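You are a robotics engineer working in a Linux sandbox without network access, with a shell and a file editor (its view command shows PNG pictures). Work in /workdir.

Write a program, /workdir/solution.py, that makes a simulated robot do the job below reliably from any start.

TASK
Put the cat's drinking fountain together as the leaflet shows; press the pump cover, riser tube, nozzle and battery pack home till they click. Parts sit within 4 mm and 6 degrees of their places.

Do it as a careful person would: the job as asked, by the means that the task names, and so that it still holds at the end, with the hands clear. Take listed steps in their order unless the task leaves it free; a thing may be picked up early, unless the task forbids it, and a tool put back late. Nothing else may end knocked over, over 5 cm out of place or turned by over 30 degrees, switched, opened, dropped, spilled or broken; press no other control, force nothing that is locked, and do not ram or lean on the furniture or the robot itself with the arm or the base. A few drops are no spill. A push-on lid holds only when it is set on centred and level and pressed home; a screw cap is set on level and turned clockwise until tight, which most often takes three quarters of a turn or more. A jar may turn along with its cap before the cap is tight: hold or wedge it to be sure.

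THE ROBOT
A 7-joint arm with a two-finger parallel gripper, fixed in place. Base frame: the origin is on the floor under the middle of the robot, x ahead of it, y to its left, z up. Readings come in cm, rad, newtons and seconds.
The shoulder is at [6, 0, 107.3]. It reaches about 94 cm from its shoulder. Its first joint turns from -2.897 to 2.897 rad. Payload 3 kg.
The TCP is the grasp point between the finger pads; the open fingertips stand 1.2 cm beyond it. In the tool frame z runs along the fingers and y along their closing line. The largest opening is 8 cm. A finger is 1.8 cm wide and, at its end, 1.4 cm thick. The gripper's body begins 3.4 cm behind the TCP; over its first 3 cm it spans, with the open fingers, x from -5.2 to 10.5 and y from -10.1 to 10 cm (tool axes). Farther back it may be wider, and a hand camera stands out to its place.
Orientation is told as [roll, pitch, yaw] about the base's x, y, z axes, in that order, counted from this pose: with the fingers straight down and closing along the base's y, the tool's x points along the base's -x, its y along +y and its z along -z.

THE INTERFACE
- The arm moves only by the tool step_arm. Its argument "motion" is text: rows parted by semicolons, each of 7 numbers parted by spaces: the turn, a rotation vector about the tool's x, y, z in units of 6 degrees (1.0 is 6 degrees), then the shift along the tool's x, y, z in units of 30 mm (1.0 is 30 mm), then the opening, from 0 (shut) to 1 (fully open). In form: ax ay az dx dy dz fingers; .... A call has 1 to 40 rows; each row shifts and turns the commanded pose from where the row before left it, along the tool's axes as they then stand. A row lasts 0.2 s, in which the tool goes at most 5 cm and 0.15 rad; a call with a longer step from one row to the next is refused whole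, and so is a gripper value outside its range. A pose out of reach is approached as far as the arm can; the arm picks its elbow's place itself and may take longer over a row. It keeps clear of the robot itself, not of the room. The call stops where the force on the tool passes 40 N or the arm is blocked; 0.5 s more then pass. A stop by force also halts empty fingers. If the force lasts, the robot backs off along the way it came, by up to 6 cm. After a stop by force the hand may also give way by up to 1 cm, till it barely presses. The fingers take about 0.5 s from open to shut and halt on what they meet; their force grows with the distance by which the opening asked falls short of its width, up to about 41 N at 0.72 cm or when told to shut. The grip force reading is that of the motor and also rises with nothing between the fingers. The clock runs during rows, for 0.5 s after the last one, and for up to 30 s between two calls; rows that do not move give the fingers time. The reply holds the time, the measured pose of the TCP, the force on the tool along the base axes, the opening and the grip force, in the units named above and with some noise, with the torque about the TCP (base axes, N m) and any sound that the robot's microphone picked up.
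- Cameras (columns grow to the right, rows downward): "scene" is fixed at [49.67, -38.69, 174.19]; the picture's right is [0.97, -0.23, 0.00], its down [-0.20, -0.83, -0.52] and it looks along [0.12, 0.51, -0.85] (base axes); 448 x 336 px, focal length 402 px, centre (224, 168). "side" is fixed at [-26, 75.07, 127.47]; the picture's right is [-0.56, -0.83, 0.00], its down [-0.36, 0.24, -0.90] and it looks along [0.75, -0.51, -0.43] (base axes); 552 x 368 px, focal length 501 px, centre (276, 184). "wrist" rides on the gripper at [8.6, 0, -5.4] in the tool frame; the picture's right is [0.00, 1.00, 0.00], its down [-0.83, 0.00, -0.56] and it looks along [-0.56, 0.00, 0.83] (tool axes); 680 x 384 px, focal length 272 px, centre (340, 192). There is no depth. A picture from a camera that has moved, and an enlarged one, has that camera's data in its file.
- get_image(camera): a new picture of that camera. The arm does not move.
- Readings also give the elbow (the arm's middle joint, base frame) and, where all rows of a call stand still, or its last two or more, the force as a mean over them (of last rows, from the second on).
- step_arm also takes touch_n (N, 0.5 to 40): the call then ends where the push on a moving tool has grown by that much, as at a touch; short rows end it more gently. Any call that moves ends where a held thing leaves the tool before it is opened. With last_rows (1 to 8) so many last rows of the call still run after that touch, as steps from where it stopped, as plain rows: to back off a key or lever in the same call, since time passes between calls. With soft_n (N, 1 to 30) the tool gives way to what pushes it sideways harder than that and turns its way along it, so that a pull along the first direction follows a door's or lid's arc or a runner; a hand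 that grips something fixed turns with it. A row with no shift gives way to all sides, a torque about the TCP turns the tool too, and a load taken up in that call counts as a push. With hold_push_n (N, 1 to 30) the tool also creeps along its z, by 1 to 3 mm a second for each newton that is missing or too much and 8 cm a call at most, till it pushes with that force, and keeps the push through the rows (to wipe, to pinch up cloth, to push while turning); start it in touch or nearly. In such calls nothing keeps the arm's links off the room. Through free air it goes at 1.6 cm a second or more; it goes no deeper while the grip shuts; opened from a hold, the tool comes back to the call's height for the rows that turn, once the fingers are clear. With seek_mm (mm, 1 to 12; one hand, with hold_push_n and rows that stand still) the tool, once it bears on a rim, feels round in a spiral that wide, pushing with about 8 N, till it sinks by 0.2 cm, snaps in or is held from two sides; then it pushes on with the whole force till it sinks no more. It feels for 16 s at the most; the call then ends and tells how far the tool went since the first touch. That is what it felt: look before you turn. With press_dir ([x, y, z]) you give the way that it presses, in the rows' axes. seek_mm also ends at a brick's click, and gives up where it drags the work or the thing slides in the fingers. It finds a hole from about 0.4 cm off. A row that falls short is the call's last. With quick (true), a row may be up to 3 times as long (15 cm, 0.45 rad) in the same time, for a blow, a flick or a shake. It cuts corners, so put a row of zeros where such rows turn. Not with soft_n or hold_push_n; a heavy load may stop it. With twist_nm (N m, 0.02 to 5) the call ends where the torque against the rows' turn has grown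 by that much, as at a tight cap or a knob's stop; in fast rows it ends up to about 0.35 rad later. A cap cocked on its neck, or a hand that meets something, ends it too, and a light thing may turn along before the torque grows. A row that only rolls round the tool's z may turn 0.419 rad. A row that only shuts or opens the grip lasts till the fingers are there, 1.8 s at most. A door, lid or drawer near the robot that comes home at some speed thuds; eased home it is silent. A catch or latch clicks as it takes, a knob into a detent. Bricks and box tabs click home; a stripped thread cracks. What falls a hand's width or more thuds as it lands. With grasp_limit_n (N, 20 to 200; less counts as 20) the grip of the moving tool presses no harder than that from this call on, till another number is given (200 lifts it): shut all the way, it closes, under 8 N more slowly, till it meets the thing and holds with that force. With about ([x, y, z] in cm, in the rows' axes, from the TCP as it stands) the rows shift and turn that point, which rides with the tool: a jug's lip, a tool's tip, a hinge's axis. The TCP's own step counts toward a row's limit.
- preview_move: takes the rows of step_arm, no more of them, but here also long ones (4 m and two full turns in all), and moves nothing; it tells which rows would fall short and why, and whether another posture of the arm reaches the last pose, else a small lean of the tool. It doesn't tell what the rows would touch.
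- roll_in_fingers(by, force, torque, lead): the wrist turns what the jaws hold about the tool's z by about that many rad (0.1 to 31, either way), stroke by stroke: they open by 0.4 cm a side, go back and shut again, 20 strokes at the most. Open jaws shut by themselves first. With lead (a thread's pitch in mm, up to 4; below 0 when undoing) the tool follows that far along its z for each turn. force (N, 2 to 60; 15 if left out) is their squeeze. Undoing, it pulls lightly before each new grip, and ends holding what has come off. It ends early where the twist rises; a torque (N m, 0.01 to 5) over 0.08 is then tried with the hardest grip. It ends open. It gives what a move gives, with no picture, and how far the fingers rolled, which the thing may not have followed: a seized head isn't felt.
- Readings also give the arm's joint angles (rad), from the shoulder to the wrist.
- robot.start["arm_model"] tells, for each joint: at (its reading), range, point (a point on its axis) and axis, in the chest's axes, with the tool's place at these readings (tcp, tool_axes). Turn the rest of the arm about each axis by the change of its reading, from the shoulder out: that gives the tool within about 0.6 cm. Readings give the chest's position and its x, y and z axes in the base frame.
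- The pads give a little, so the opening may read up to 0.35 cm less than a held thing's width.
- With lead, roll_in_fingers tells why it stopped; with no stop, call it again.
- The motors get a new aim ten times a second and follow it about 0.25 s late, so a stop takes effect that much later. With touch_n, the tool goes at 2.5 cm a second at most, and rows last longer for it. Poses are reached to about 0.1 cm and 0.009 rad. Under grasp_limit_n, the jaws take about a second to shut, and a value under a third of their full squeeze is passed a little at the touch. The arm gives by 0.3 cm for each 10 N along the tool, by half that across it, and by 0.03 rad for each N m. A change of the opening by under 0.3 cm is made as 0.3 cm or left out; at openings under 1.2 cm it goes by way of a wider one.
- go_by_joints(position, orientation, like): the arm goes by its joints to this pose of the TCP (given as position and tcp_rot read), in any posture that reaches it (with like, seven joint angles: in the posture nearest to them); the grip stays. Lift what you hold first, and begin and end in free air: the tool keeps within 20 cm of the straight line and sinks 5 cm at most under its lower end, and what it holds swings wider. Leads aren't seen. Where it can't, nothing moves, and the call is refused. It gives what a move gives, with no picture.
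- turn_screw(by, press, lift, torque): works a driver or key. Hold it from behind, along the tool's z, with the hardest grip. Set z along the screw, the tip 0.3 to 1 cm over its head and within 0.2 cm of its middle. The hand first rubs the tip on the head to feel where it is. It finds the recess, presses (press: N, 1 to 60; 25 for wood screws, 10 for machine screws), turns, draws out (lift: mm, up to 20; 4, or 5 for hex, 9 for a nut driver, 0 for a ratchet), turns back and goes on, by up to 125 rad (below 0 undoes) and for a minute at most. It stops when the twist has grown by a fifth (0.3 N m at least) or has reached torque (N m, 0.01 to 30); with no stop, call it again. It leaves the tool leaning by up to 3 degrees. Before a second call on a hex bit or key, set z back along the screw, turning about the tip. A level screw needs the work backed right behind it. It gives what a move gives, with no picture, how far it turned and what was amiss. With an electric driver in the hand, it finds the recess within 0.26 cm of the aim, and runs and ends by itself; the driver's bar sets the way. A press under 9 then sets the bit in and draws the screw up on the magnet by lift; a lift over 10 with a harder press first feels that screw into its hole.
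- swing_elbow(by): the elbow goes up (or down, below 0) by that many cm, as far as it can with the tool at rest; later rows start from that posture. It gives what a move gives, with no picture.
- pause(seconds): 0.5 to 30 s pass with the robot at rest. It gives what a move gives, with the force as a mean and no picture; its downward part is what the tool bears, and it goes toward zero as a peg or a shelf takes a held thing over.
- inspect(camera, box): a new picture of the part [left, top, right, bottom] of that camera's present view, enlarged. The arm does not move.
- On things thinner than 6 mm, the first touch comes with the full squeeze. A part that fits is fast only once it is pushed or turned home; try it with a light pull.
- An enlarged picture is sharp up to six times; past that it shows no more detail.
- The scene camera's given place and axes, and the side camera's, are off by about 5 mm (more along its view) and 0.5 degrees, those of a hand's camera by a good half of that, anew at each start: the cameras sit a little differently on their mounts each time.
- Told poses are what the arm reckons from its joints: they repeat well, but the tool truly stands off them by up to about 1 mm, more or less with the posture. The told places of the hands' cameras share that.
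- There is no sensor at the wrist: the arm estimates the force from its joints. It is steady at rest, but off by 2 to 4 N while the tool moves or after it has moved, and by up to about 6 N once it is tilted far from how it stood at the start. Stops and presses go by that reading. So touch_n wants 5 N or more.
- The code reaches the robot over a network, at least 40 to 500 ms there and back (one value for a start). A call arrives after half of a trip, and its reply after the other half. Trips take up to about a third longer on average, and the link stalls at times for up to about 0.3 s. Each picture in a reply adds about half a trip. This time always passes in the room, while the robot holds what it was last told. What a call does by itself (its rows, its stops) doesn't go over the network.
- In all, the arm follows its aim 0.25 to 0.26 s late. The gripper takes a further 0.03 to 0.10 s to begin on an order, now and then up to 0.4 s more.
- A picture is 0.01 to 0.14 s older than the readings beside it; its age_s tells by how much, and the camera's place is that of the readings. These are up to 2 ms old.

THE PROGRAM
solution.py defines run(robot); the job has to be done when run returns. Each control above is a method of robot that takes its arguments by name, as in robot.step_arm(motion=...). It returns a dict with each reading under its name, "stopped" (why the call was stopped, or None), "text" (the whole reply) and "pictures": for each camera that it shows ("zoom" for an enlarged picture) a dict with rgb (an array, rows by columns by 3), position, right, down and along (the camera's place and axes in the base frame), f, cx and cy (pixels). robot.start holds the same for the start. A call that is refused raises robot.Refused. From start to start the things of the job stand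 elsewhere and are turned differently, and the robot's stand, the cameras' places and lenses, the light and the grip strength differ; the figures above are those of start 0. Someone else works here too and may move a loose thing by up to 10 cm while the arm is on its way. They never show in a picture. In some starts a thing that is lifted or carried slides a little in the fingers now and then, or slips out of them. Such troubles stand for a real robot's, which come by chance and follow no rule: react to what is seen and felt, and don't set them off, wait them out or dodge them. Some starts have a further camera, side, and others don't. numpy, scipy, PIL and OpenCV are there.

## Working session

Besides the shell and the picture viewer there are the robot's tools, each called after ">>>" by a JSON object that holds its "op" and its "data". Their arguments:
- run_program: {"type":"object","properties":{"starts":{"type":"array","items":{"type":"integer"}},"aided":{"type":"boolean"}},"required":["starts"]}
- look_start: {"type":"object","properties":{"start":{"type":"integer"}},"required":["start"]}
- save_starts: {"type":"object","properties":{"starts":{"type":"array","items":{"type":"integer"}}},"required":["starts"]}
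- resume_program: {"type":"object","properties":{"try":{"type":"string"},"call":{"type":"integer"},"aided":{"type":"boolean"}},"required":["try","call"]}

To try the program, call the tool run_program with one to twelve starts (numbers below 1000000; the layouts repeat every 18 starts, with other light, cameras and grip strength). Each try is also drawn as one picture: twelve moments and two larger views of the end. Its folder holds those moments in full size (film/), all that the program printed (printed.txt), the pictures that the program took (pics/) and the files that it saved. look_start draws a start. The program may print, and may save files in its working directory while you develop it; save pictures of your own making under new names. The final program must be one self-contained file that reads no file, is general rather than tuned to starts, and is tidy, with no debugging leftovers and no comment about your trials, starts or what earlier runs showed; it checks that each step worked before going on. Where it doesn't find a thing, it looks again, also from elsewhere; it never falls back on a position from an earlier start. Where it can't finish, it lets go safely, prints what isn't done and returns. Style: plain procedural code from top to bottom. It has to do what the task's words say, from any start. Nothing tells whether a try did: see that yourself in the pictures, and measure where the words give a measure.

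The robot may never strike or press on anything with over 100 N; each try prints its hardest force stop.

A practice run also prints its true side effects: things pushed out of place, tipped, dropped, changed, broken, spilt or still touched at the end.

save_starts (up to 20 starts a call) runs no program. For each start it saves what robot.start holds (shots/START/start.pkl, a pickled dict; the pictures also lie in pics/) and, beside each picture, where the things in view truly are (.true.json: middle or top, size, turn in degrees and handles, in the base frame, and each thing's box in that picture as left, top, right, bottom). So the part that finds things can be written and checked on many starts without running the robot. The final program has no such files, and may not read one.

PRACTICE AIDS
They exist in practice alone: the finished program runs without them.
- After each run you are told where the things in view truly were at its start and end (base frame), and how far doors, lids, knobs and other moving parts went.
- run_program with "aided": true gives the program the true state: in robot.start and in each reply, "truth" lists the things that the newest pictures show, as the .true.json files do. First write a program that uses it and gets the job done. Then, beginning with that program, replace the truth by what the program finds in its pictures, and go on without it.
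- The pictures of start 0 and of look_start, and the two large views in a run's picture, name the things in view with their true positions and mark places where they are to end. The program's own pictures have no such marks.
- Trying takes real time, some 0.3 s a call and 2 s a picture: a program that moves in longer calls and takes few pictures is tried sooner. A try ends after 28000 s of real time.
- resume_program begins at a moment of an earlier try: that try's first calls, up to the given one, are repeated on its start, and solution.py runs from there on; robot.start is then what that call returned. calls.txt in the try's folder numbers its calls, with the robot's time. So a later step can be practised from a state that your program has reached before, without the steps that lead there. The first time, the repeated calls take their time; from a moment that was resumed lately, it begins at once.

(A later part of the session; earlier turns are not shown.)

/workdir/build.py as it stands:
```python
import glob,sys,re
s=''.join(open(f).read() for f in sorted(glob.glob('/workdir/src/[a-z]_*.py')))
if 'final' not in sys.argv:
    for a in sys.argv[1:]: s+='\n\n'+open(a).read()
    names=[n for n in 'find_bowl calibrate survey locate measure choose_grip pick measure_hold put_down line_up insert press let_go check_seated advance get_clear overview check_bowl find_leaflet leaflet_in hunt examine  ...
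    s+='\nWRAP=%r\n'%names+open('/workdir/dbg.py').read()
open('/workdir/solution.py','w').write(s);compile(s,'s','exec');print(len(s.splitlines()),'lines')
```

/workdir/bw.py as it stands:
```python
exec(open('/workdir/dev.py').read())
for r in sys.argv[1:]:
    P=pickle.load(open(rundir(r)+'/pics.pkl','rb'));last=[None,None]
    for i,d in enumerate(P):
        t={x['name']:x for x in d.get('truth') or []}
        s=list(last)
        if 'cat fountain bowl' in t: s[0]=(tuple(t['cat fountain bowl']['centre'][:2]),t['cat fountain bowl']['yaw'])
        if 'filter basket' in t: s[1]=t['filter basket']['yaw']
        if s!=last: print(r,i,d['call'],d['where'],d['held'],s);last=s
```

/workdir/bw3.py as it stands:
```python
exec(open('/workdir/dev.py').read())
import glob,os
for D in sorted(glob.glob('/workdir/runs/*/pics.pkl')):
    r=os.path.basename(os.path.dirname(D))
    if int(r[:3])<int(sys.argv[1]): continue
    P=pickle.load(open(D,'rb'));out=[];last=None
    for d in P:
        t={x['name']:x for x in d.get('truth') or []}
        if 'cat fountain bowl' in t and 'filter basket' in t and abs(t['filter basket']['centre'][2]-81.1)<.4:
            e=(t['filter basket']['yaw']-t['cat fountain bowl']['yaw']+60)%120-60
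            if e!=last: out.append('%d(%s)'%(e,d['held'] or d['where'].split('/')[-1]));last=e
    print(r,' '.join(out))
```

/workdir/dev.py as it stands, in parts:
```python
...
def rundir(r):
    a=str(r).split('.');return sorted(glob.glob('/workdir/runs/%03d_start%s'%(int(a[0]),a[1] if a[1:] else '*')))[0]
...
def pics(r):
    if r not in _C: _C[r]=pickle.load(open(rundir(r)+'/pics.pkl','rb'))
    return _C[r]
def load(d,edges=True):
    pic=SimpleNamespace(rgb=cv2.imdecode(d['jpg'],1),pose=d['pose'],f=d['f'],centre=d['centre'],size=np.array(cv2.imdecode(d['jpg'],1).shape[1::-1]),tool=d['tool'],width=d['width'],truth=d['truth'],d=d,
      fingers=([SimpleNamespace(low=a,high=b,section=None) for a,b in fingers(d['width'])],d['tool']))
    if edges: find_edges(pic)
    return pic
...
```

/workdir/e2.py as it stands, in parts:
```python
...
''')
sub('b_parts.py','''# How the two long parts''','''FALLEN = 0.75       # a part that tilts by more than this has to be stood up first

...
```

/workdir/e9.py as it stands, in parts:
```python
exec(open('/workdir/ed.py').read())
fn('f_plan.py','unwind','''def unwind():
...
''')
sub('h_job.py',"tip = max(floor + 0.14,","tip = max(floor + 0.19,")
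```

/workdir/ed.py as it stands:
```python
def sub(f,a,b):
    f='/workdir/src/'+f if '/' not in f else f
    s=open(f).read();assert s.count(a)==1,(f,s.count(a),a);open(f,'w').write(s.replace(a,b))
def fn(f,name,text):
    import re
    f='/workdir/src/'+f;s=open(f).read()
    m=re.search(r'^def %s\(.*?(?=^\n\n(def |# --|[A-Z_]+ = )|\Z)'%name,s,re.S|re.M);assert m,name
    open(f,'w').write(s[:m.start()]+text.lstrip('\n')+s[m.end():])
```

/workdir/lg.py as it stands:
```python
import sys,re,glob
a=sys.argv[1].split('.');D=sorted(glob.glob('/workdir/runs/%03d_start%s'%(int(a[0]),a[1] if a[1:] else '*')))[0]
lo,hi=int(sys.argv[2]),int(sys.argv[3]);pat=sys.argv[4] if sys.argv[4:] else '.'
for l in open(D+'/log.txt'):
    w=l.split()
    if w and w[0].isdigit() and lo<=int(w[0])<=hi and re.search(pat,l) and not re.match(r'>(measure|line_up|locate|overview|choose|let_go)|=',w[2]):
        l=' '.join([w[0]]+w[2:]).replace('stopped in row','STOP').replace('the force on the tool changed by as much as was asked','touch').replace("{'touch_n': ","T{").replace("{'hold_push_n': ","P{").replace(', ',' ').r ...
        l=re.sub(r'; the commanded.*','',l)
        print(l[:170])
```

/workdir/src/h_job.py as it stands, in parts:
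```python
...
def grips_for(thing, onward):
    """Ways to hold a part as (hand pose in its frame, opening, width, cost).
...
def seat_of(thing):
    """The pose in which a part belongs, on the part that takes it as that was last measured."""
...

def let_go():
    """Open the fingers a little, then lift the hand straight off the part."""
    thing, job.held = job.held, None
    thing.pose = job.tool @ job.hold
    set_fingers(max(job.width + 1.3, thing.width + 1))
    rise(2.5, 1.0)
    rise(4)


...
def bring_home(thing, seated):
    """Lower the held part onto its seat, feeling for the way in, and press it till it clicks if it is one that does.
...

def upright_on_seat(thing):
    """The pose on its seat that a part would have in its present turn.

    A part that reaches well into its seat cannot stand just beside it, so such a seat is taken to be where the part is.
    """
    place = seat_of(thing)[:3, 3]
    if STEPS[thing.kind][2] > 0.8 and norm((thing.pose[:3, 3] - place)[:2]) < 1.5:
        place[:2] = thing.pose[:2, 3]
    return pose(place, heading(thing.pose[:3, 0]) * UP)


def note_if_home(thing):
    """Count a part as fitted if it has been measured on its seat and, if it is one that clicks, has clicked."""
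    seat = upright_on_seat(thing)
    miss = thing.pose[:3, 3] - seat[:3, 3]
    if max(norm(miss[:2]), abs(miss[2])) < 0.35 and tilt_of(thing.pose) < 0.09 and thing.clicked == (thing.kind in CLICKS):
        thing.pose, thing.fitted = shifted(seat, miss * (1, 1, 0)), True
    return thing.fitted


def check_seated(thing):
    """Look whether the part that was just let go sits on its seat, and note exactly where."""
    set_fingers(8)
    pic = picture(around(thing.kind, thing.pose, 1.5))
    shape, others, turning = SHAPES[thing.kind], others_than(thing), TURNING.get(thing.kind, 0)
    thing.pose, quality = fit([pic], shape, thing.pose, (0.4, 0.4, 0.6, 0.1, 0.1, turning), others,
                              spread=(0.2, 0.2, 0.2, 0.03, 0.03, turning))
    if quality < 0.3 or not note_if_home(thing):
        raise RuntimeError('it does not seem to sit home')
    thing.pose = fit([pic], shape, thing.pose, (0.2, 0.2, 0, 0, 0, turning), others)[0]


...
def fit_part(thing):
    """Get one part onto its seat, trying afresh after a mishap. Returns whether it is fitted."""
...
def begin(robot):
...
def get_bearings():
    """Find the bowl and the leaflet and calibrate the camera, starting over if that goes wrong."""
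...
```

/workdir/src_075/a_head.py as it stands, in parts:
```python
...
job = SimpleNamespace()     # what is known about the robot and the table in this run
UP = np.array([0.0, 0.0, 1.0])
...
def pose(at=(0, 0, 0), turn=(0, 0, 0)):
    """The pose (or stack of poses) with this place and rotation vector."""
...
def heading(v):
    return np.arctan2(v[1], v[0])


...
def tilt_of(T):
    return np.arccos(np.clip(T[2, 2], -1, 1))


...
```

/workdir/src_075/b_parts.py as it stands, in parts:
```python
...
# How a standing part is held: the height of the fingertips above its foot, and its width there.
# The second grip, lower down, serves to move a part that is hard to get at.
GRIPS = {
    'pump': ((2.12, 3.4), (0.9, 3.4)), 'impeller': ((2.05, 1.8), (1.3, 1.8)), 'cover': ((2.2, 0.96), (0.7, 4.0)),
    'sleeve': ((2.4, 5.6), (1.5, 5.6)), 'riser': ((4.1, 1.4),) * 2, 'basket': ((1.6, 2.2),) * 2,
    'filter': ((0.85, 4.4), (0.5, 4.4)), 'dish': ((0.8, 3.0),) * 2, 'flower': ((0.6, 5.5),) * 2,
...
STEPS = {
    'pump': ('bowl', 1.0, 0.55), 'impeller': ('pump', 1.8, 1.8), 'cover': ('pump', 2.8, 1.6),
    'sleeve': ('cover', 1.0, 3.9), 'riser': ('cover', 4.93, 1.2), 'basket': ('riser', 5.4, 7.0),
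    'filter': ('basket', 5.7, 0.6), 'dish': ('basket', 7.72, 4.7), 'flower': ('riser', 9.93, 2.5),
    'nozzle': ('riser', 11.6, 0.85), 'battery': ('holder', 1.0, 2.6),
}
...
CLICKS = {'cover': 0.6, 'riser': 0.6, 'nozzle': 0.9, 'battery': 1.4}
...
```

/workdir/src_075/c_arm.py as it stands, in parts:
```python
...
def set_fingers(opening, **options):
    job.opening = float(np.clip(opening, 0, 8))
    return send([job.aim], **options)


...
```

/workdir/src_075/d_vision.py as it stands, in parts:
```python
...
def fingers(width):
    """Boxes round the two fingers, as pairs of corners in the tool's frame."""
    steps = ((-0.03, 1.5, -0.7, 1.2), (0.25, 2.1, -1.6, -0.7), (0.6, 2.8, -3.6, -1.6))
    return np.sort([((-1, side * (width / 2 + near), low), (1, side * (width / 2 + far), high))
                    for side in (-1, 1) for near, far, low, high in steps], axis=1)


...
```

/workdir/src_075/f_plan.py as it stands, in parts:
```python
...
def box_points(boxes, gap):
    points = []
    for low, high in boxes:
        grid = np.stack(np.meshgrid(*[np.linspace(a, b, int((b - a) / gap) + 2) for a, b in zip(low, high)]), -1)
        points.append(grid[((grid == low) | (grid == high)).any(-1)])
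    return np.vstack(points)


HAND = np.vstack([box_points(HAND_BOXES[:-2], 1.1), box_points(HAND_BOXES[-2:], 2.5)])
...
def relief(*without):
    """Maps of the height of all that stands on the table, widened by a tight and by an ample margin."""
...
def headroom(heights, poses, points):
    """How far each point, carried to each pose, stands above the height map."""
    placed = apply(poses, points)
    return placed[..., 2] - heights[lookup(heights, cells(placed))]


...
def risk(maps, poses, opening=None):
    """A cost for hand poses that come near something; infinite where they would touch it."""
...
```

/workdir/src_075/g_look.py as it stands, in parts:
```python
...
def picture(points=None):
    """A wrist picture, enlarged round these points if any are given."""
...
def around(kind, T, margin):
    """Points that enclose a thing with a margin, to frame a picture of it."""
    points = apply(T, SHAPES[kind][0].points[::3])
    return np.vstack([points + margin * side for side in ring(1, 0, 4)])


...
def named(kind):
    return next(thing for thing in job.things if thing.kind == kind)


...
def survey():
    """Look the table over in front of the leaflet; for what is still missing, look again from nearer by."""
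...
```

```bash
cd /workdir; python3 bw3.py 78; python3 bw.py 78.44 78.47 78.43; grep -n "stopped\|force" runs/078_start46/log.txt | grep -v "seek_mm\|touch_n" | cut -c1-300 | head
```

```text
078_start40 -1(check_seated) 0(check_seated)
078_start41 0(check_seated) 2(check_seated)
078_start42 0(check_seated)
078_start43 -1(check_seated) 2(check_seated) 1(check_seated)
078_start44 -4(check_seated)
078_start45 0(check_seated)
078_start46 0(check_seated) -1(check_seated) 0(check_seated) -1(check_seated)
078_start47 0(check_seated) 2(check_seated) 3(check_seated)
78.44 0 3 find_bowl/overview None [((72.6, 22.7), 179.0), -74.0]
78.44 58 272 advance/insert/line_up/measure_hold basket [((72.6, 22.7), 179.0), -64.0]
78.44 59 274 advance/insert/line_up/measure_hold basket [((72.6, 22.7), 179.0), -62.0]
78.44 60 276 advance/insert/line_up/measure_hold basket [((72.6, 22.7), 179.0), -61.0]
78.44 61 288 advance/check_seated None [((72.7, 22.7), 179.0), -65.0]
78.47 0 3 find_bowl/overview None [((18.8, 56.8), -93.0), 43.0]
78.47 79 356 advance/insert/line_up/measure_hold basket [((18.8, 56.8), -93.0), 27.0]
78.47 105 480 advance/check_seated None [((18.7, 56.8), -93.0), 29.0]
78.47 110 506 advance/check_seated None [((18.7, 56.8), -93.0), 30.0]
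78.43 0 3 find_bowl/overview None [((55.2, 36.5), 177.0), 174.0]
78.43 54 253 advance/insert/line_up/measure_hold basket [((55.2, 36.5), 177.0), 176.0]
78.43 83 382 advance/check_seated None [((55.7, 35.8), 175.0), 177.0]
78.43 94 442 advance/check_seated None [((55.7, 35.8), 175.0), 176.0]
195: 135  178.1   step 1  [45.82, 17.32, 77.58] [0.0, 0.002, 0.525] F [1.0, 0.9, 0.7] w 5.28 1.7  stopped in row 1: the held thing left the tool; the commanded pose is now the measured one  Q 0.0 0.4 0.3 2.6 -0.5 0.2 0.2
295: 203  272.4    step 1 {'grasp_limit_n': 20} [45.29, 17.58, 79.26] [0.002, 0.0, 0.63] F [-0.3, -0.5, 0.6] w 1.36 13.7  stopped in row 1: the force on the tool passed its limit at 40 N (the readings are from after the stop); the commanded pose is now the measured one  Q 0.2 0.3 0.2 2.6 -0.2 0.3 -0
```

```bash
cd /workdir && python3 lg.py 78.44 268 290 | sed -e 's/ Q .*//' | cut -c1-170; echo; python3 lg.py 78.43 368 384 | sed -e 's/ Q .*//' | cut -c1-210; echo; python3 lg.py 78.47 468 508 | sed -e 's/ Q .*//' | cut -c1-190;  echo; python3 lg.py 78.46 192 206 | sed -e 's/ Q .*//' | cut -c1-170
```

```text
269 step 3 [61.03 63.77 91.27] [0.003 -0.45 0.812] F [1.0 -2.4 1.7] w 2.14 40.4
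270 step 11 [74.52 22.51 91.27] [0.002 -0.459 1.042] F [2.1 -1.4 1.2] w 2.14 40.4
271 step 2 T{8} [74.52 22.44 90.78] [0.0 -0.457 1.041] F [1.6 -2.3 2.2] w 2.14 40.1
272 fit#58 basket q0.50 d [0.03 0.04 0.14] [ 0.7 -0.2 2.4] ERR [0.02 0.07 0.05] tilt 0.7/0
273 step 1 [74.5 22.38 90.22] [-0.009 -0.45 1.084] F [0.4 -2.8 0.8] w 2.14 40.5
274 fit#59 basket q0.56 d [-0.01 -0.03 0.01] [ 0.7 0 0.6] ERR [0.05 0.07 0.06] tilt 0.3/0
275 step 1 [74.49 22.42 90.19] [-0.003 -0.443 1.098] F [0.8 -2.8 0.9] w 2.14 40.3
276 fit#60 basket q0.59 d [ 0.01 -0.01 -0.01] [0.3 0.1 0.2] ERR [0.04 0.09 0.07] tilt 0.4/0
277 step 1 [74.5 22.41 90.18] [0.005 -0.448 1.103] F [0.2 -2.8 1.2] w 2.14 40.8
277 >bring_home basket
278 step 37 T{6} [74.41 22.38 85.2] [0.002 -0.45 1.103] F [0.6 -0.6 3.1] w 2.14 40.2 STOP 28: touch
279 step 12 T{6} [74.39 22.41 85.07] [0.0 -0.448 1.105] F [-1.0 -2.1 4.1] w 2.14 40.7 STOP 4: touch
280 step 11 T{6} [74.35 22.45 84.94] [-0.007 -0.448 1.112] F [-0.5 0.3 2.0] w 2.14 40.4 STOP 4: touch
281 step 10 T{6} [74.36 22.46 84.95] [-0.009 -0.454 1.105] F [-2.4 0.1 3.3] w 2.14 40.8 STOP 3: touch
281 >work_down
282 step 24 [74.45 22.36 84.28] [0.017 -0.447 1.087] F [-1.5 0.7 0.5] w 2.12 40.0
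283 step 7 T{6} [74.42 22.35 82.86] [0.014 -0.447 1.093] F [-0.9 0.4 2.2] w 2.12 40.4
284 step 1 [74.43 22.33 82.84] [0.014 -0.446 1.093] F [0.9 -3.9 1.4] w 3.42 0.2
285 step 3 [74.48 22.21 85.35] [0.014 -0.446 1.093] F [0.8 -3.9 1.7] w 3.42 0.1
286 step 2 [74.44 22.26 89.37] [0.014 -0.445 1.091] F [0.1 -3.1 0.0] w 3.42 0.1
286 >check_seated basket
287 step 1 [74.45 22.25 89.38] [0.014 -0.445 1.093] F [0.0 -3.0 0.0] w 8.0 0.0
288 fit#61 basket q0.51 d [ 0.07 -0.09 0.03] [-0.3 0.6 -3.8] ERR [0.07 0.07 0.04] tilt 0.7/0
288 fit#61 basket q0.61 d [-0.06 0 0 ] [ 0 0 -0.8] ERR [-0.01 0.06 0.02] tilt 0.0/0
288 >confirm filter
290 step 12 [61.07 -7.58 93.91] [0.0 0.451 -0.134] F [1.2 -1.4 -1.3] w 8.0 0.0

368 step 2 T{8} [57.11 36.23 89.97] [0.0 0.0 0.721] F [-1.2 0.6 -1.2] w 2.92 44.0
369 fit#80 dish q0.80 d [ 0.02 0 -0.03] [ 0 0 0.] ERR [0.07 -0.0 0.03] tilt 0.2/0
370 step 1 [57.12 36.24 89.26] [0.0 0.0 0.721] F [-1.6 0.9 -1.2] w 2.92 42.9
371 fit#81 dish q0.79 d [ 0 0 -0.] [ 0 0 0.] ERR [0.06 -0.0 0.05] tilt 0.2/0
372 step 1 [57.12 36.25 89.26] [0.0 0.0 0.721] F [-1.6 0.9 -1.3] w 2.92 43.9
373 fit#82 dish q0.80 d [0 0 0.] [0 0 0.] ERR [0.06 0.0 0.05] tilt 0.2/0
374 step 1 [57.12 36.25 89.26] [0.0 0.0 0.721] F [-1.6 0.9 -1.4] w 2.92 43.4
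374 >bring_home dish
375 step 28 T{6} [57.18 36.27 84.83] [0.0 0.0 0.721] F [-2.1 -1.7 0.8] w 2.92 43.2 STOP 24: touch
376 step 6 T{6} [57.16 36.24 84.71] [0.0 0.0 0.721] F [-1.4 -0.5 -1.0] w 2.92 43.0 STOP 4: touch
377 step 10 P{10 'seek_mm': 3} [57.24 35.26 83.14] [0.002 -0.01 0.716] F [0.0 1.2 -2.2] w 2.89 41.8 STOP 10: it sank and bears again or is held from two sides
378 step 1 [57.24 35.25 83.14] [0.002 -0.01 0.716] F [-1.3 -0.4 -0.7] w 4.21 0.0
379 step 3 [57.25 35.25 85.61] [0.002 -0.01 0.716] F [-1.5 0.1 -0.5] w 4.21 0.1
380 step 2 [57.2 35.28 89.58] [0.002 -0.01 0.716] F [-0.4 0.8 -1.0] w 4.21 0.1
380 >check_seated dish
381 step 1 [57.21 35.29 89.61] [0.002 -0.01 0.716] F [-0.4 0.9 -0.5] w 7.99 0.1
382 fit#83 dish q0.33 d [ 0.35 0.06 -0.32] [-4.1 -1.7 0 ] ERR [0.08 1.08 -0.32] tilt 4.4/0
382 fit#83 dish q0.20 d [0.22 0.04 0 ] [ 0 0 -0.] ERR [0.33 1.04 0.0] tilt 0.0/0
382 >confirm flower
384 step 1 [57.21 35.29 89.72] [0.002 -0.01 0.716] F [-0.3 1.4 -0.7] w 7.99 0.0

468 step 1 T{8} [18.64 58.73 89.97] [0.0 -0.152 1.26] F [0.1 -0.6 -0.8] w 2.96 28.6
469 fit#103 dish q0.65 d [-0.01 0 -0.01] [0 0 0.] ERR [-0.06 -0.03 -0.02] tilt 0.2/0
470 step 1 [18.71 58.71 89.24] [-0.002 -0.152 1.26] F [1.5 0.6 0.1] w 2.96 29.0
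471 fit#104 dish q0.65 d [0 0 0.] [0 0 0.] ERR [-0.02 -0.03 -0.05] tilt 0.3/0
472 step 1 [18.71 58.7 89.26] [-0.002 -0.152 1.26] F [1.5 0.7 0.0] w 2.96 28.9
472 >bring_home dish
473 step 28 T{6} [18.63 58.66 84.88] [-0.002 -0.152 1.26] F [1.4 0.0 2.8] w 2.96 28.4 STOP 25: touch
474 step 6 T{6} [18.65 58.62 84.77] [-0.002 -0.152 1.26] F [1.0 -0.7 0.0] w 2.96 28.3 STOP 3: touch
475 step 10 P{10 'seek_mm': 3} [18.78 58.5 83.24] [0.0 -0.138 1.292] F [0.2 0.7 -1.3] w 2.96 28.3 STOP 10: it sank and bears again or is held from two sides
476 step 1 [18.81 58.51 83.26] [0.0 -0.138 1.292] F [1.0 0.1 -1.0] w 4.28 0.2
477 step 3 [18.78 58.5 85.76] [-0.002 -0.138 1.292] F [1.2 -1.2 -1.8] w 4.28 0.0
478 step 2 [18.8 58.51 89.78] [-0.002 -0.138 1.292] F [0.5 0.5 -0.9] w 4.28 0.1
478 >check_seated dish
479 step 1 [18.81 58.52 89.8] [0.0 -0.138 1.292] F [1.0 0.7 -0.9] w 7.96 0.0
480 fit#105 dish q0.85 d [ 0.06 -0.2 -0.01] [ 0.1 0 0 ] ERR [-0.04 0.06 -0.01] tilt 0.1/0
480 fit#105 dish q0.84 d [ 0 0 -0.] [ 0 0 -0.] ERR [-0.04 0.06 -0.01] tilt 0.0/0
480 >confirm flower
482 step 12 [63.63 48.7 92.81] [0.0 0.032 0.703] F [0.3 -0.3 -0.4] w 7.96 0.1
483 step 1 [63.67 48.48 92.69] [0.002 0.029 0.696] F [0.8 0.4 -0.7] w 7.96 0.0
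485 fit#107 flower q0.61 d [ 0.06 -0.01 0 ] [ 0 0 -0.] ERR [-0.04 0.04 -0.08] tilt 0.0/0
485 >advance flower
486 grip True ([68.7 52.68 75.94 0.03 -0.3 0.0 0.09] (7.0 5.5))
486 >pick flower
487 step 4 [68.77 52.67 81.01] [0.004 -0.302 0.782] F [0.4 -0.6 -0.7] w 6.96 0.1
488 fit#108 flower q0.36 d [-0.01 -0.05 0 ] [ 0 0 -0.] ERR [-0.05 -0.01 -0.08] tilt 0.0/0
489 step 1 [68.77 52.62 78.98] [0.004 -0.302 0.782] F [1.1 -1.8 -0.1] w 6.96 0.0
490 step 6 T{7} [68.75 52.61 75.88] [0.004 -0.302 0.782] F [0.8 -1.0 1.4] w 6.96 0.1
491 step 1 {'grasp_limit_n': 20} [68.74 52.62 75.91] [-0.004 -0.299 0.783] F [-0.3 0.0 0.5] w 5.44 17.6
492 step 1 {'grasp_limit_n': 200} [68.75 52.62 75.91] [-0.004 -0.299 0.783] F [-0.2 0.0 0.7] w 5.4 28.6
493 step 3 [68.73 52.62 78.46] [-0.001 -0.299 0.787] F [1.2 -1.5 -1.7] w 5.4 27.9
493 >insert flower
495 step 3 [68.73 52.6 90.28] [-0.004 -0.298 0.786] F [1.1 -0.3 -1.0] w 5.4 28.1
496 step 13 [18.92 58.49 90.14] [-0.004 -0.304 1.26] F [1.1 -1.0 1.5] w 5.4 27.9
497 step 1 [18.64 58.61 90.38] [0.003 -0.298 1.259] F [1.7 -0.2 1.3] w 5.4 28.2
498 step 2 T{8} [18.77 58.63 89.85] [0.003 -0.298 1.259] F [0.4 0.0 1.3] w 5.4 28.4
499 fit#109 flower q0.48 d [-0.03 -0.01 0.01] [0 -0.7 0 ] ERR [0.01 -0.01 0.01] tilt 0.7/0
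499 fit#109 riser q0.74 d [0 0.08 0 ] [0 0 0.] ERR [-0.01 0.1 -0.05] tilt 0.0/0
500 step 1 [18.77 58.67 89.2] [0.003 -0.281 1.257] F [0.8 0.3 0.5] w 5.4 27.7
500 >bring_home flower
501 step 17 T{6} [18.71 58.71 86.0] [0.003 -0.281 1.257] F [1.3 -0.3 1.7] w 5.4 28.2
501 >work_down
502 step 1 [18.71 58.71 86.02] [0.003 -0.281 1.258] F [1.2 -0.1 1.9] w 6.72 0.1
503 step 3 [18.7 58.68 88.49] [0.003 -0.279 1.258] F [1.1 -1.0 -0.5] w 6.72 0.0
504 step 2 [18.77 58.67 92.46] [0.003 -0.281 1.257] F [1.8 -1.6 -1.4] w 6.72 0.1
504 >check_seated flower
505 step 1 [18.66 58.66 92.5] [0.003 -0.281 1.257] F [1.8 0.3 0.0] w 8.0 0.1
506 fit#110 flower q0.70 d [-0.08 -0.19 0 ] [ 0.7 -0.3 0 ] ERR [-0.09 0.01 -0.05] tilt 0.7/0
506 fit#110 flower q0.67 d [0 0.01 0 ] [ 0 0 -0.] ERR [-0.08 0.03 -0.05] tilt 0.0/0
506 >confirm nozzle
508 step 8 [46.66 49.78 94.14] [0.0 0.449 0.881] F [2.6 0.3 -0.3] w 8.0 0.1

192 step 7 T{7} [45.3 17.59 79.25] [-0.004 -0.004 0.415] F [-0.7 0.4 0.2] w 2.92 0.1
193 step 1 {'grasp_limit_n': 20} [45.3 17.56 79.26] [0.002 0.0 0.422] F [-1.0 1.5 1.0] w 1.4 17.7
194 step 1 {'grasp_limit_n': 200} [45.3 17.56 79.26] [0.003 0.0 0.421] F [-1.0 1.5 1.0] w 1.4 37.7
194 >find_flats
195 step 1 [45.3 17.56 79.26] [0.003 0.0 0.421] F [-1.0 1.4 0.9] w 2.0 0.1
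196 step 1 [45.31 17.56 79.26] [0.003 0.0 0.421] F [-1.1 1.5 1.0] w 2.0 0.2
197 step 1 {'grasp_limit_n': 20} [45.3 17.56 79.26] [0.002 0.0 0.422] F [-0.9 1.5 1.1] w 1.4 19.1
198 step 1 [45.3 17.56 79.26] [0.003 0.0 0.421] F [-0.9 1.5 0.9] w 2.0 0.1
199 step 1 [45.29 17.59 79.27] [0.002 0.0 0.527] F [0.6 1.4 -0.1] w 2.0 0.1
200 step 1 {'grasp_limit_n': 20} [45.3 17.57 79.26] [0.002 0.0 0.525] F [0.6 1.4 -0.1] w 1.4 18.9
201 step 1 [45.3 17.57 79.27] [0.002 0.0 0.525] F [0.6 1.4 0.0] w 2.0 0.1
202 step 1 [45.3 17.58 79.27] [0.002 0.0 0.63] F [0.1 0.5 0.3] w 2.0 0.0
203 step 1 {'grasp_limit_n': 20} [45.29 17.58 79.26] [0.002 0.0 0.63] F [-0.3 -0.5 0.6] w 1.36 13.7 STOP 1: the force on the tool passed its limit at 40 N (the readings a
204 step 1 [45.3 17.58 79.26] [0.002 0.0 0.63] F [-0.2 -0.5 0.5] w 2.08 0.0
205 step 1 [45.41 17.51 79.37] [0.002 0.0 0.731] F [0.3 3.1 -0.3] w 2.08 0.1
206 step 1 {'grasp_limit_n': 20} [45.42 17.5 79.38] [0.002 -0.002 0.733] F [1.1 1.9 0.8] w 1.36 18.9
```

```bash
cd /workdir && cat > e10.py <<'E'
exec(open('/workdir/ed.py').read())
fn('h_job.py','upright_on_seat','''
def upright_on_seat(thing):
    """The pose on its seat that is nearest to a part's present one.

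    A part that reaches well into its seat cannot stand just beside it, so such a seat is taken to be where the part is.
    """
    seat = seat_of(thing)
    if STEPS[thing.kind][2] > 0.8 and norm((thing.pose - seat)[:2, 3]) < 1.5:
        seat[:2, 3] = thing.pose[:2, 3]
    turn = heading((inv(seat) @ thing.pose)[:3, 0])
    if thing.kind == 'basket':
        turn -= (turn + np.pi / 3) % (2 * np.pi / 3) - np.pi / 3
    return seat @ pose(turn=turn * UP)
''')
fn('h_job.py','note_if_home','''
def note_if_home(thing):
    """Count a part as fitted if it has been measured on its seat and, if it is one that clicks, has clicked."""
    seat = upright_on_seat(thing)
    miss = inv(seat) @ thing.pose
    straight = tilt_of(miss) < 0.09 and abs(heading(miss[:3, 0])) < 0.04 + 0.01 * thing.mishaps
    if straight and max(norm(miss[:2, 3]), abs(miss[2, 3])) < 0.35 and thing.clicked == (thing.kind in CLICKS):
        thing.pose, thing.fitted = seat @ pose(miss[:3, 3] * (1, 1, 0)), True
    return thing.fitted
''')
sub('h_job.py','''            let_go()
            thing.pose = seat_of(thing) @ turns[best]
''','''            let_go()
''')
sub('h_job.py','''    set_fingers(8)
    pic = picture(around(thing.kind, thing.pose, 1.5))
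''','''    set_fingers(8)
    thing.pose = upright_on_seat(thing)
    pic = picture(around(thing.kind, thing.pose, 1.5))
''')
sub('h_job.py','''    seat = upright_on_seat(thing)
    if entered and (bring_home(thing, seat @ inv(job.hold)) or thing.clicked):
        let_go()
        thing.pose = seat
''','''    if entered and (bring_home(thing, upright_on_seat(thing) @ inv(job.hold)) or thing.clicked):
        let_go()
''')
E
python3 e10.py && cat > x_by.py <<'E'
_seatings=seatings
def seatings(thing,grip,maps):
    h,t,c=_seatings(thing,grip,maps)
    if thing.kind=='basket' and thing.mishaps==0: t=t@pose(turn=0.1*UP*(1 if job.toward>0.6 else -1))
    return h,t,c
def run(robot):
    begin(robot);get_bearings();survey()
    for thing in [t for t in job.things if t.kind in STEPS][:7]:
        if not fit_part(thing): break
E
python3 build.py x_by.py
```

```text
1825 lines
```

>>> {"op": "run_program", "data": {"starts": [44,40], "aided": true}}

```text
start 44: the program ran to its end; ended at 596 s after 420 calls; force stops 0; side effects: none; picture: runs/079_start44/film.png
truly, at the start (base frame, cm): cat fountain bowl middle [72.6, 22.7, 78.2], turned 179.0 degrees; fountain pump middle [61.7, 39.2, 75.3], turned 68.0 degrees; impeller middle [55.0, 33.8, 75.3], turned -166.0 degrees; foam sleeve middle [44.7, 57.7, 75.7], turned -77.0 degrees; filter basket middle [61.1, 63.9, 75.7], turned -74.0 degrees; carbon filter middle [77.7, 4.3, 74.8], turned -19.0 degrees; carbon filter middle [66.2, 8.5, 74.8], turned 121.0 degrees; carbon filter middle [59.9, -7.2, 74.8], turned 77.0 degrees; steel drinking dish middle [84.2, -12.5, 75.1], turned -97.0 degrees; flower spout middle [53.5, 11.4, 74.8], turned 0.0 degrees; pump cover middle [57.0, 23.1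, 75.6], turned 151.0 degrees; riser tube middle [77.8, 36.6, 74.9], turned -175.0 degrees; nozzle middle [61.4, -18.7, 74.8], turned -39.0 degrees; battery pack middle [54.1, 2.3, 75.0], turned -71.0 degrees; small drying block middle [52.8, 50.5, 74.8], turned -90.0 degrees
truly, at the end (base frame, cm): cat fountain bowl middle [72.6, 22.7, 78.2], turned 179.0 degrees; fountain pump middle [74.5, 22.6, 76.3], turned 53.0 degrees; impeller middle [74.5, 22.6, 77.1], turned -166.0 degrees; foam sleeve middle [74.5, 22.6, 76.7], turned -97.0 degrees; filter basket middle [74.5, 22.7, 81.1], turned -67.0 degrees; carbon filter middle [77.7, 4.3, 74.8], turned -19.0 degrees; carbon filter middle [66.2, 8.5, 74.8], turned 121.0 degrees; carbon filter middle [59.9, -7.2, 74.8], turned 77.0 degrees; steel drinking dish middle [84.2, -12.5, 75.1], turned -97.0 degrees; flower spout middle [53.5, 11.4, 74.8], turned 0.0 degrees; pump cover middle [74.5, 22.6, 78.4], turned 138.0 degrees; riser tube middle [74.5, 22.6, 82.7], turned -56.0 degrees; nozzle middle [61.4, -18.7, 74.8], turned -39.0 degrees; battery pack middle [54.1, 2.3, 75.0], turned -71.0 degrees; fountain leaflet middle [96.6, 31.4, 87.3], turned -87.0 degrees
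The sleeve: it slipped out of the fingers.
The basket: it does not seem to sit home.
The basket: the hand cannot get at it.
The basket: the hand cannot get at it.
The basket: the hand cannot get at it.
The basket: the hand cannot get at it.
calls 420 pics 97 cpu 87 t 595.4

start 40: the program ran to its end; ended at 562 s after 432 calls; force stops 0; side effects: none; picture: runs/079_start40/film.png
truly, at the start (base frame, cm): cat fountain bowl middle [11.3, 58.8, 78.2], turned 7.0 degrees; fountain pump middle [41.1, 52.0, 75.3], turned 2.0 degrees; impeller middle [30.5, 48.8, 75.3], turned -179.0 degrees; foam sleeve middle [21.7, 43.3, 75.7], turned -109.0 degrees; filter basket middle [-13.4, 61.8, 75.7], turned 123.0 degrees; carbon filter middle [36.9, 67.4, 74.8], turned -93.0 degrees; carbon filter middle [40.8, 45.9, 74.8], turned 17.0 degrees; carbon filter middle [65.5, 45.2, 74.8], turned 106.0 degrees; steel drinking dish middle [58.1, 65.8, 75.1], turned 4.0 degrees; flower spout middle [50.3, 40.8, 74.8], turned -78.0 degrees; pump cover middle [-6.6, 38.6, 75.6], turned -18.0 degrees; riser tube middle [7.0, 37.6, 74.9], turned 151.0 degrees; nozzle middle [42.1, 35.5, 74.8], turned -9.0 degrees; battery pack middle [71.2, 59.1, 75.0], turned 87.0 degrees; small drying block middle [4.5, 42.8, 74.8], turned 0.0 degrees
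truly, at the end (base frame, cm): cat fountain bowl middle [11.3, 58.8, 78.2], turned 7.0 degrees; fountain pump middle [9.5, 58.7, 76.3], turned 52.0 degrees; impeller middle [9.5, 58.7, 77.1], turned -136.0 degrees; foam sleeve middle [9.5, 58.6, 76.7], turned -91.0 degrees; filter basket middle [9.5, 58.6, 81.1], turned 132.0 degrees; carbon filter middle [36.9, 67.4, 74.8], turned -93.0 degrees; carbon filter middle [40.8, 45.9, 74.8], turned 17.0 degrees; carbon filter middle [65.5, 45.2, 74.8], turned 106.0 degrees; steel drinking dish middle [58.1, 65.8, 75.1], turned 4.0 degrees; flower spout middle [50.3, 40.8, 74.8], turned -78.0 degrees; pump cover middle [9.5, 58.7, 78.4], turned -21.0 degrees; riser tube middle [9.5, 58.7, 82.7], turned 65.0 degrees; nozzle middle [42.1, 35.5, 74.8], turned -9.0 degrees; battery pack middle [71.2, 59.1, 75.0], turned 87.0 degrees; fountain leaflet middle [25.2, 84.3, 87.3], turned -2.0 degrees; small drying block middle [4.5, 42.8, 74.8], turned 0.0 degrees
The basket: it does not seem to sit home.
The basket: the hand cannot get at it.
The basket: the hand cannot get at it.
The basket: the hand cannot get at it.
The basket: the hand cannot get at it.
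calls 432 pics 105 cpu 82 t 562.0
```

```bash
cd /workdir && python3 lg.py 79.44 335 375 | sed -e 's/ Q .*//' | grep -v "step" | cut -c1-170 | head -40; cat > t_rg.py <<'E'
exec(open('dev.py').read())
P=pickle.load(open(rundir('79.44')+'/pics.pkl','rb'));d=P[-1]
job.shoulder=np.array([6,0,107.3]);job.table=d['table'];job.leaflet=d['leaflet'];job.held=None
job.things=[SimpleNamespace(kind=k,pose=T,fitted=f,mishaps=0) for k,T,f in d['things']];b=named('basket');b.pose=d['fits'][-1]['T']
print(b.pose.round(2))
maps=relief(b);grips=grips_for(b,True);hands=b.pose@np.array([g[0] for g in grips])
for i in range(7):
    h=hands[i::7]
    print(i,headroom(maps[0],h,HAND).min(1).max().round(2),headroom(maps[0],h,box_points(fingers(3.7),.6)).min(1).max().round(2),np.isfinite(risk(maps,h,3.7)).sum())
E
python3 t_rg.py
```

```text
340 fit#72 bowl q0.61 d [ 0.04 -0.04 0 ] [0 0 0.] ERR [0.06 0.09 -0.01] tilt 0.0/0
340 >examine basket
349 >pose_in basket
349 fit#75 basket q0.55 d [ 0.11 0.12 -0.21] [-0.2 0.1 51.4] ERR [0.07 0.04 -0.02] tilt 0.2/0
349 >advance basket
349 grip True None
349 grip False None
349 ! the hand cannot get at it
349 >get_clear
351 >check_bowl
354 fit#76 bowl q0.71 d [-0.12 -0.03 0 ] [ 0 0 -0.] ERR [0.01 0.11 -0.01] tilt 0.0/0
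363 fit#79 bowl q0.60 d [ 0.05 -0.04 0 ] [0 0 0.] ERR [0.06 0.07 -0.01] tilt 0.0/0
363 >examine basket
372 >pose_in basket
372 fit#82 basket q0.55 d [-0.03 -0.02 -0.03] [-0.2 -0.1 0 ] ERR [0.04 0.03 -0.05] tilt 0.3/0
372 >advance basket
372 grip True None
372 grip False None
372 ! the hand cannot get at it
372 >get_clear
374 >check_bowl
[[-0.9   0.44 -0.   74.56]
 [-0.44 -0.9   0.   22.71]
 [-0.    0.    1.   79.36]
 [ 0.    0.    0.    1.  ]]
0 -0.87 1.74 0
1 -0.81 1.85 0
2 -0.81 1.85 0
3 -0.56 1.94 0
4 -0.56 1.94 0
5 -0.56 1.94 0
6 -0.56 1.94 0
```

```bash
cd /workdir && cat > e10.py <<'E'
exec(open('/workdir/ed.py').read())
sub('b_parts.py',"# The second grip, lower down, serves to move a part that is hard to get at.","# The second grip serves to move a part that is hard to get at.")
sub('b_parts.py',"'basket': ((1.6, 2.2),) * 2,","'basket': ((1.6, 2.2), (2.6, 2.2)),")
E
python3 e10.py && python3 build.py x_by.py
```

```text
1825 lines
```

>>> {"op": "run_program", "data": {"starts": [44,40], "aided": true}}

```text
start 44: the program ran to its end; ended at 439 s after 347 calls; force stops 0; side effects: none; picture: runs/080_start44/film.png
truly, at the start (base frame, cm): cat fountain bowl middle [72.6, 22.7, 78.2], turned 179.0 degrees; fountain pump middle [61.7, 39.2, 75.3], turned 68.0 degrees; impeller middle [55.0, 33.8, 75.3], turned -166.0 degrees; foam sleeve middle [44.7, 57.7, 75.7], turned -77.0 degrees; filter basket middle [61.1, 63.9, 75.7], turned -74.0 degrees; carbon filter middle [77.7, 4.3, 74.8], turned -19.0 degrees; carbon filter middle [66.2, 8.5, 74.8], turned 121.0 degrees; carbon filter middle [59.9, -7.2, 74.8], turned 77.0 degrees; steel drinking dish middle [84.2, -12.5, 75.1], turned -97.0 degrees; flower spout middle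 [53.5, 11.4, 74.8], turned 0.0 degrees; pump cover middle [57.0, 23.1, 75.6], turned 151.0 degrees; riser tube middle [77.8, 36.6, 74.9], turned -175.0 degrees; nozzle middle [61.4, -18.7, 74.8], turned -39.0 degrees; battery pack middle [54.1, 2.3, 75.0], turned -71.0 degrees; small drying block middle [52.8, 50.5, 74.8], turned -90.0 degrees
truly, at the end (base frame, cm): cat fountain bowl middle [72.6, 22.7, 78.2], turned 179.0 degrees; fountain pump middle [74.5, 22.7, 76.3], turned 50.0 degrees; impeller middle [74.5, 22.7, 77.1], turned 177.0 degrees; foam sleeve middle [74.4, 22.7, 76.7], turned -120.0 degrees; filter basket middle [74.6, 22.6, 81.1], turned -60.0 degrees; carbon filter middle [77.7, 4.3, 74.8], turned -19.0 degrees; carbon filter middle [66.2, 8.5, 74.8], turned 121.0 degrees; carbon filter middle [70.8, 24.9, 80.5], turned -119.0 degrees; steel drinking dish middle [84.2, -12.5, 75.1], turned -97.0 degrees; flower spout middle [53.5, 11.4, 74.8], turned 0.0 degrees; pump cover middle [74.5, 22.7, 78.5], turned 135.0 degrees; riser tube middle [74.5, 22.7, 82.7], turned -30.0 degrees; nozzle middle [61.4, -18.7, 74.8], turned -39.0 degrees; battery pack middle [54.1, 2.3, 75.0], turned -71.0 degrees; fountain leaflet middle [96.6, 31.4, 87.3], turned -87.0 degrees; small drying block middle [52.8, 50.5, 74.8], turned -90.0 degrees
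The basket: it does not seem to sit home.
calls 347 pics 77 cpu 46 t 438.4

start 40: the program ran to its end; ended at 414 s after 349 calls; force stops 0; side effects: none; picture: runs/080_start40/film.png
truly, at the start (base frame, cm): cat fountain bowl middle [11.3, 58.8, 78.2], turned 7.0 degrees; fountain pump middle [41.1, 52.0, 75.3], turned 2.0 degrees; impeller middle [30.5, 48.8, 75.3], turned -179.0 degrees; foam sleeve middle [21.7, 43.3, 75.7], turned -109.0 degrees; filter basket middle [-13.4, 61.8, 75.7], turned 123.0 degrees; carbon filter middle [36.9, 67.4, 74.8], turned -93.0 degrees; carbon filter middle [40.8, 45.9, 74.8], turned 17.0 degrees; carbon filter middle [65.5, 45.2, 74.8], turned 106.0 degrees; steel drinking dish middle [58.1, 65.8, 75.1], turned 4.0 degrees; flower spout middle [50.3, 40.8, 74.8], turned -78.0 degrees; pump cover middle [-6.6, 38.6, 75.6], turned -18.0 degrees; riser tube middle [7.0, 37.6, 74.9], turned 151.0 degrees; nozzle middle [42.1, 35.5, 74.8], turned -9.0 degrees; battery pack middle [71.2, 59.1, 75.0], turned 87.0 degrees; small drying block middle [4.5, 42.8, 74.8], turned 0.0 degrees
truly, at the end (base frame, cm): cat fountain bowl middle [11.3, 58.8, 78.2], turned 7.0 degrees; fountain pump middle [9.6, 58.6, 76.3], turned 22.0 degrees; impeller middle [9.5, 58.6, 77.1], turned -158.0 degrees; foam sleeve middle [9.5, 58.5, 76.7], turned -105.0 degrees; filter basket middle [9.6, 58.7, 81.1], turned 126.0 degrees; carbon filter middle [9.1, 63.3, 80.5], turned -56.0 degrees; carbon filter middle [40.8, 45.9, 74.8], turned 17.0 degrees; carbon filter middle [65.5, 45.2, 74.8], turned 106.0 degrees; steel drinking dish middle [58.1, 65.8, 75.1], turned 4.0 degrees; flower spout middle [50.3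, 40.8, 74.8], turned -78.0 degrees; pump cover middle [9.6, 58.6, 78.5], turned -42.0 degrees; riser tube middle [9.6, 58.6, 82.7], turned 37.0 degrees; nozzle middle [42.1, 35.5, 74.8], turned -9.0 degrees; battery pack middle [71.2, 59.1, 75.0], turned 87.0 degrees; small drying block middle [4.5, 42.8, 74.8], turned 0.0 degrees; fountain leaflet middle [25.2, 84.3, 87.3], turned -2.0 degrees
The basket: it does not seem to sit home.
calls 349 pics 78 cpu 58 t 413.7
```

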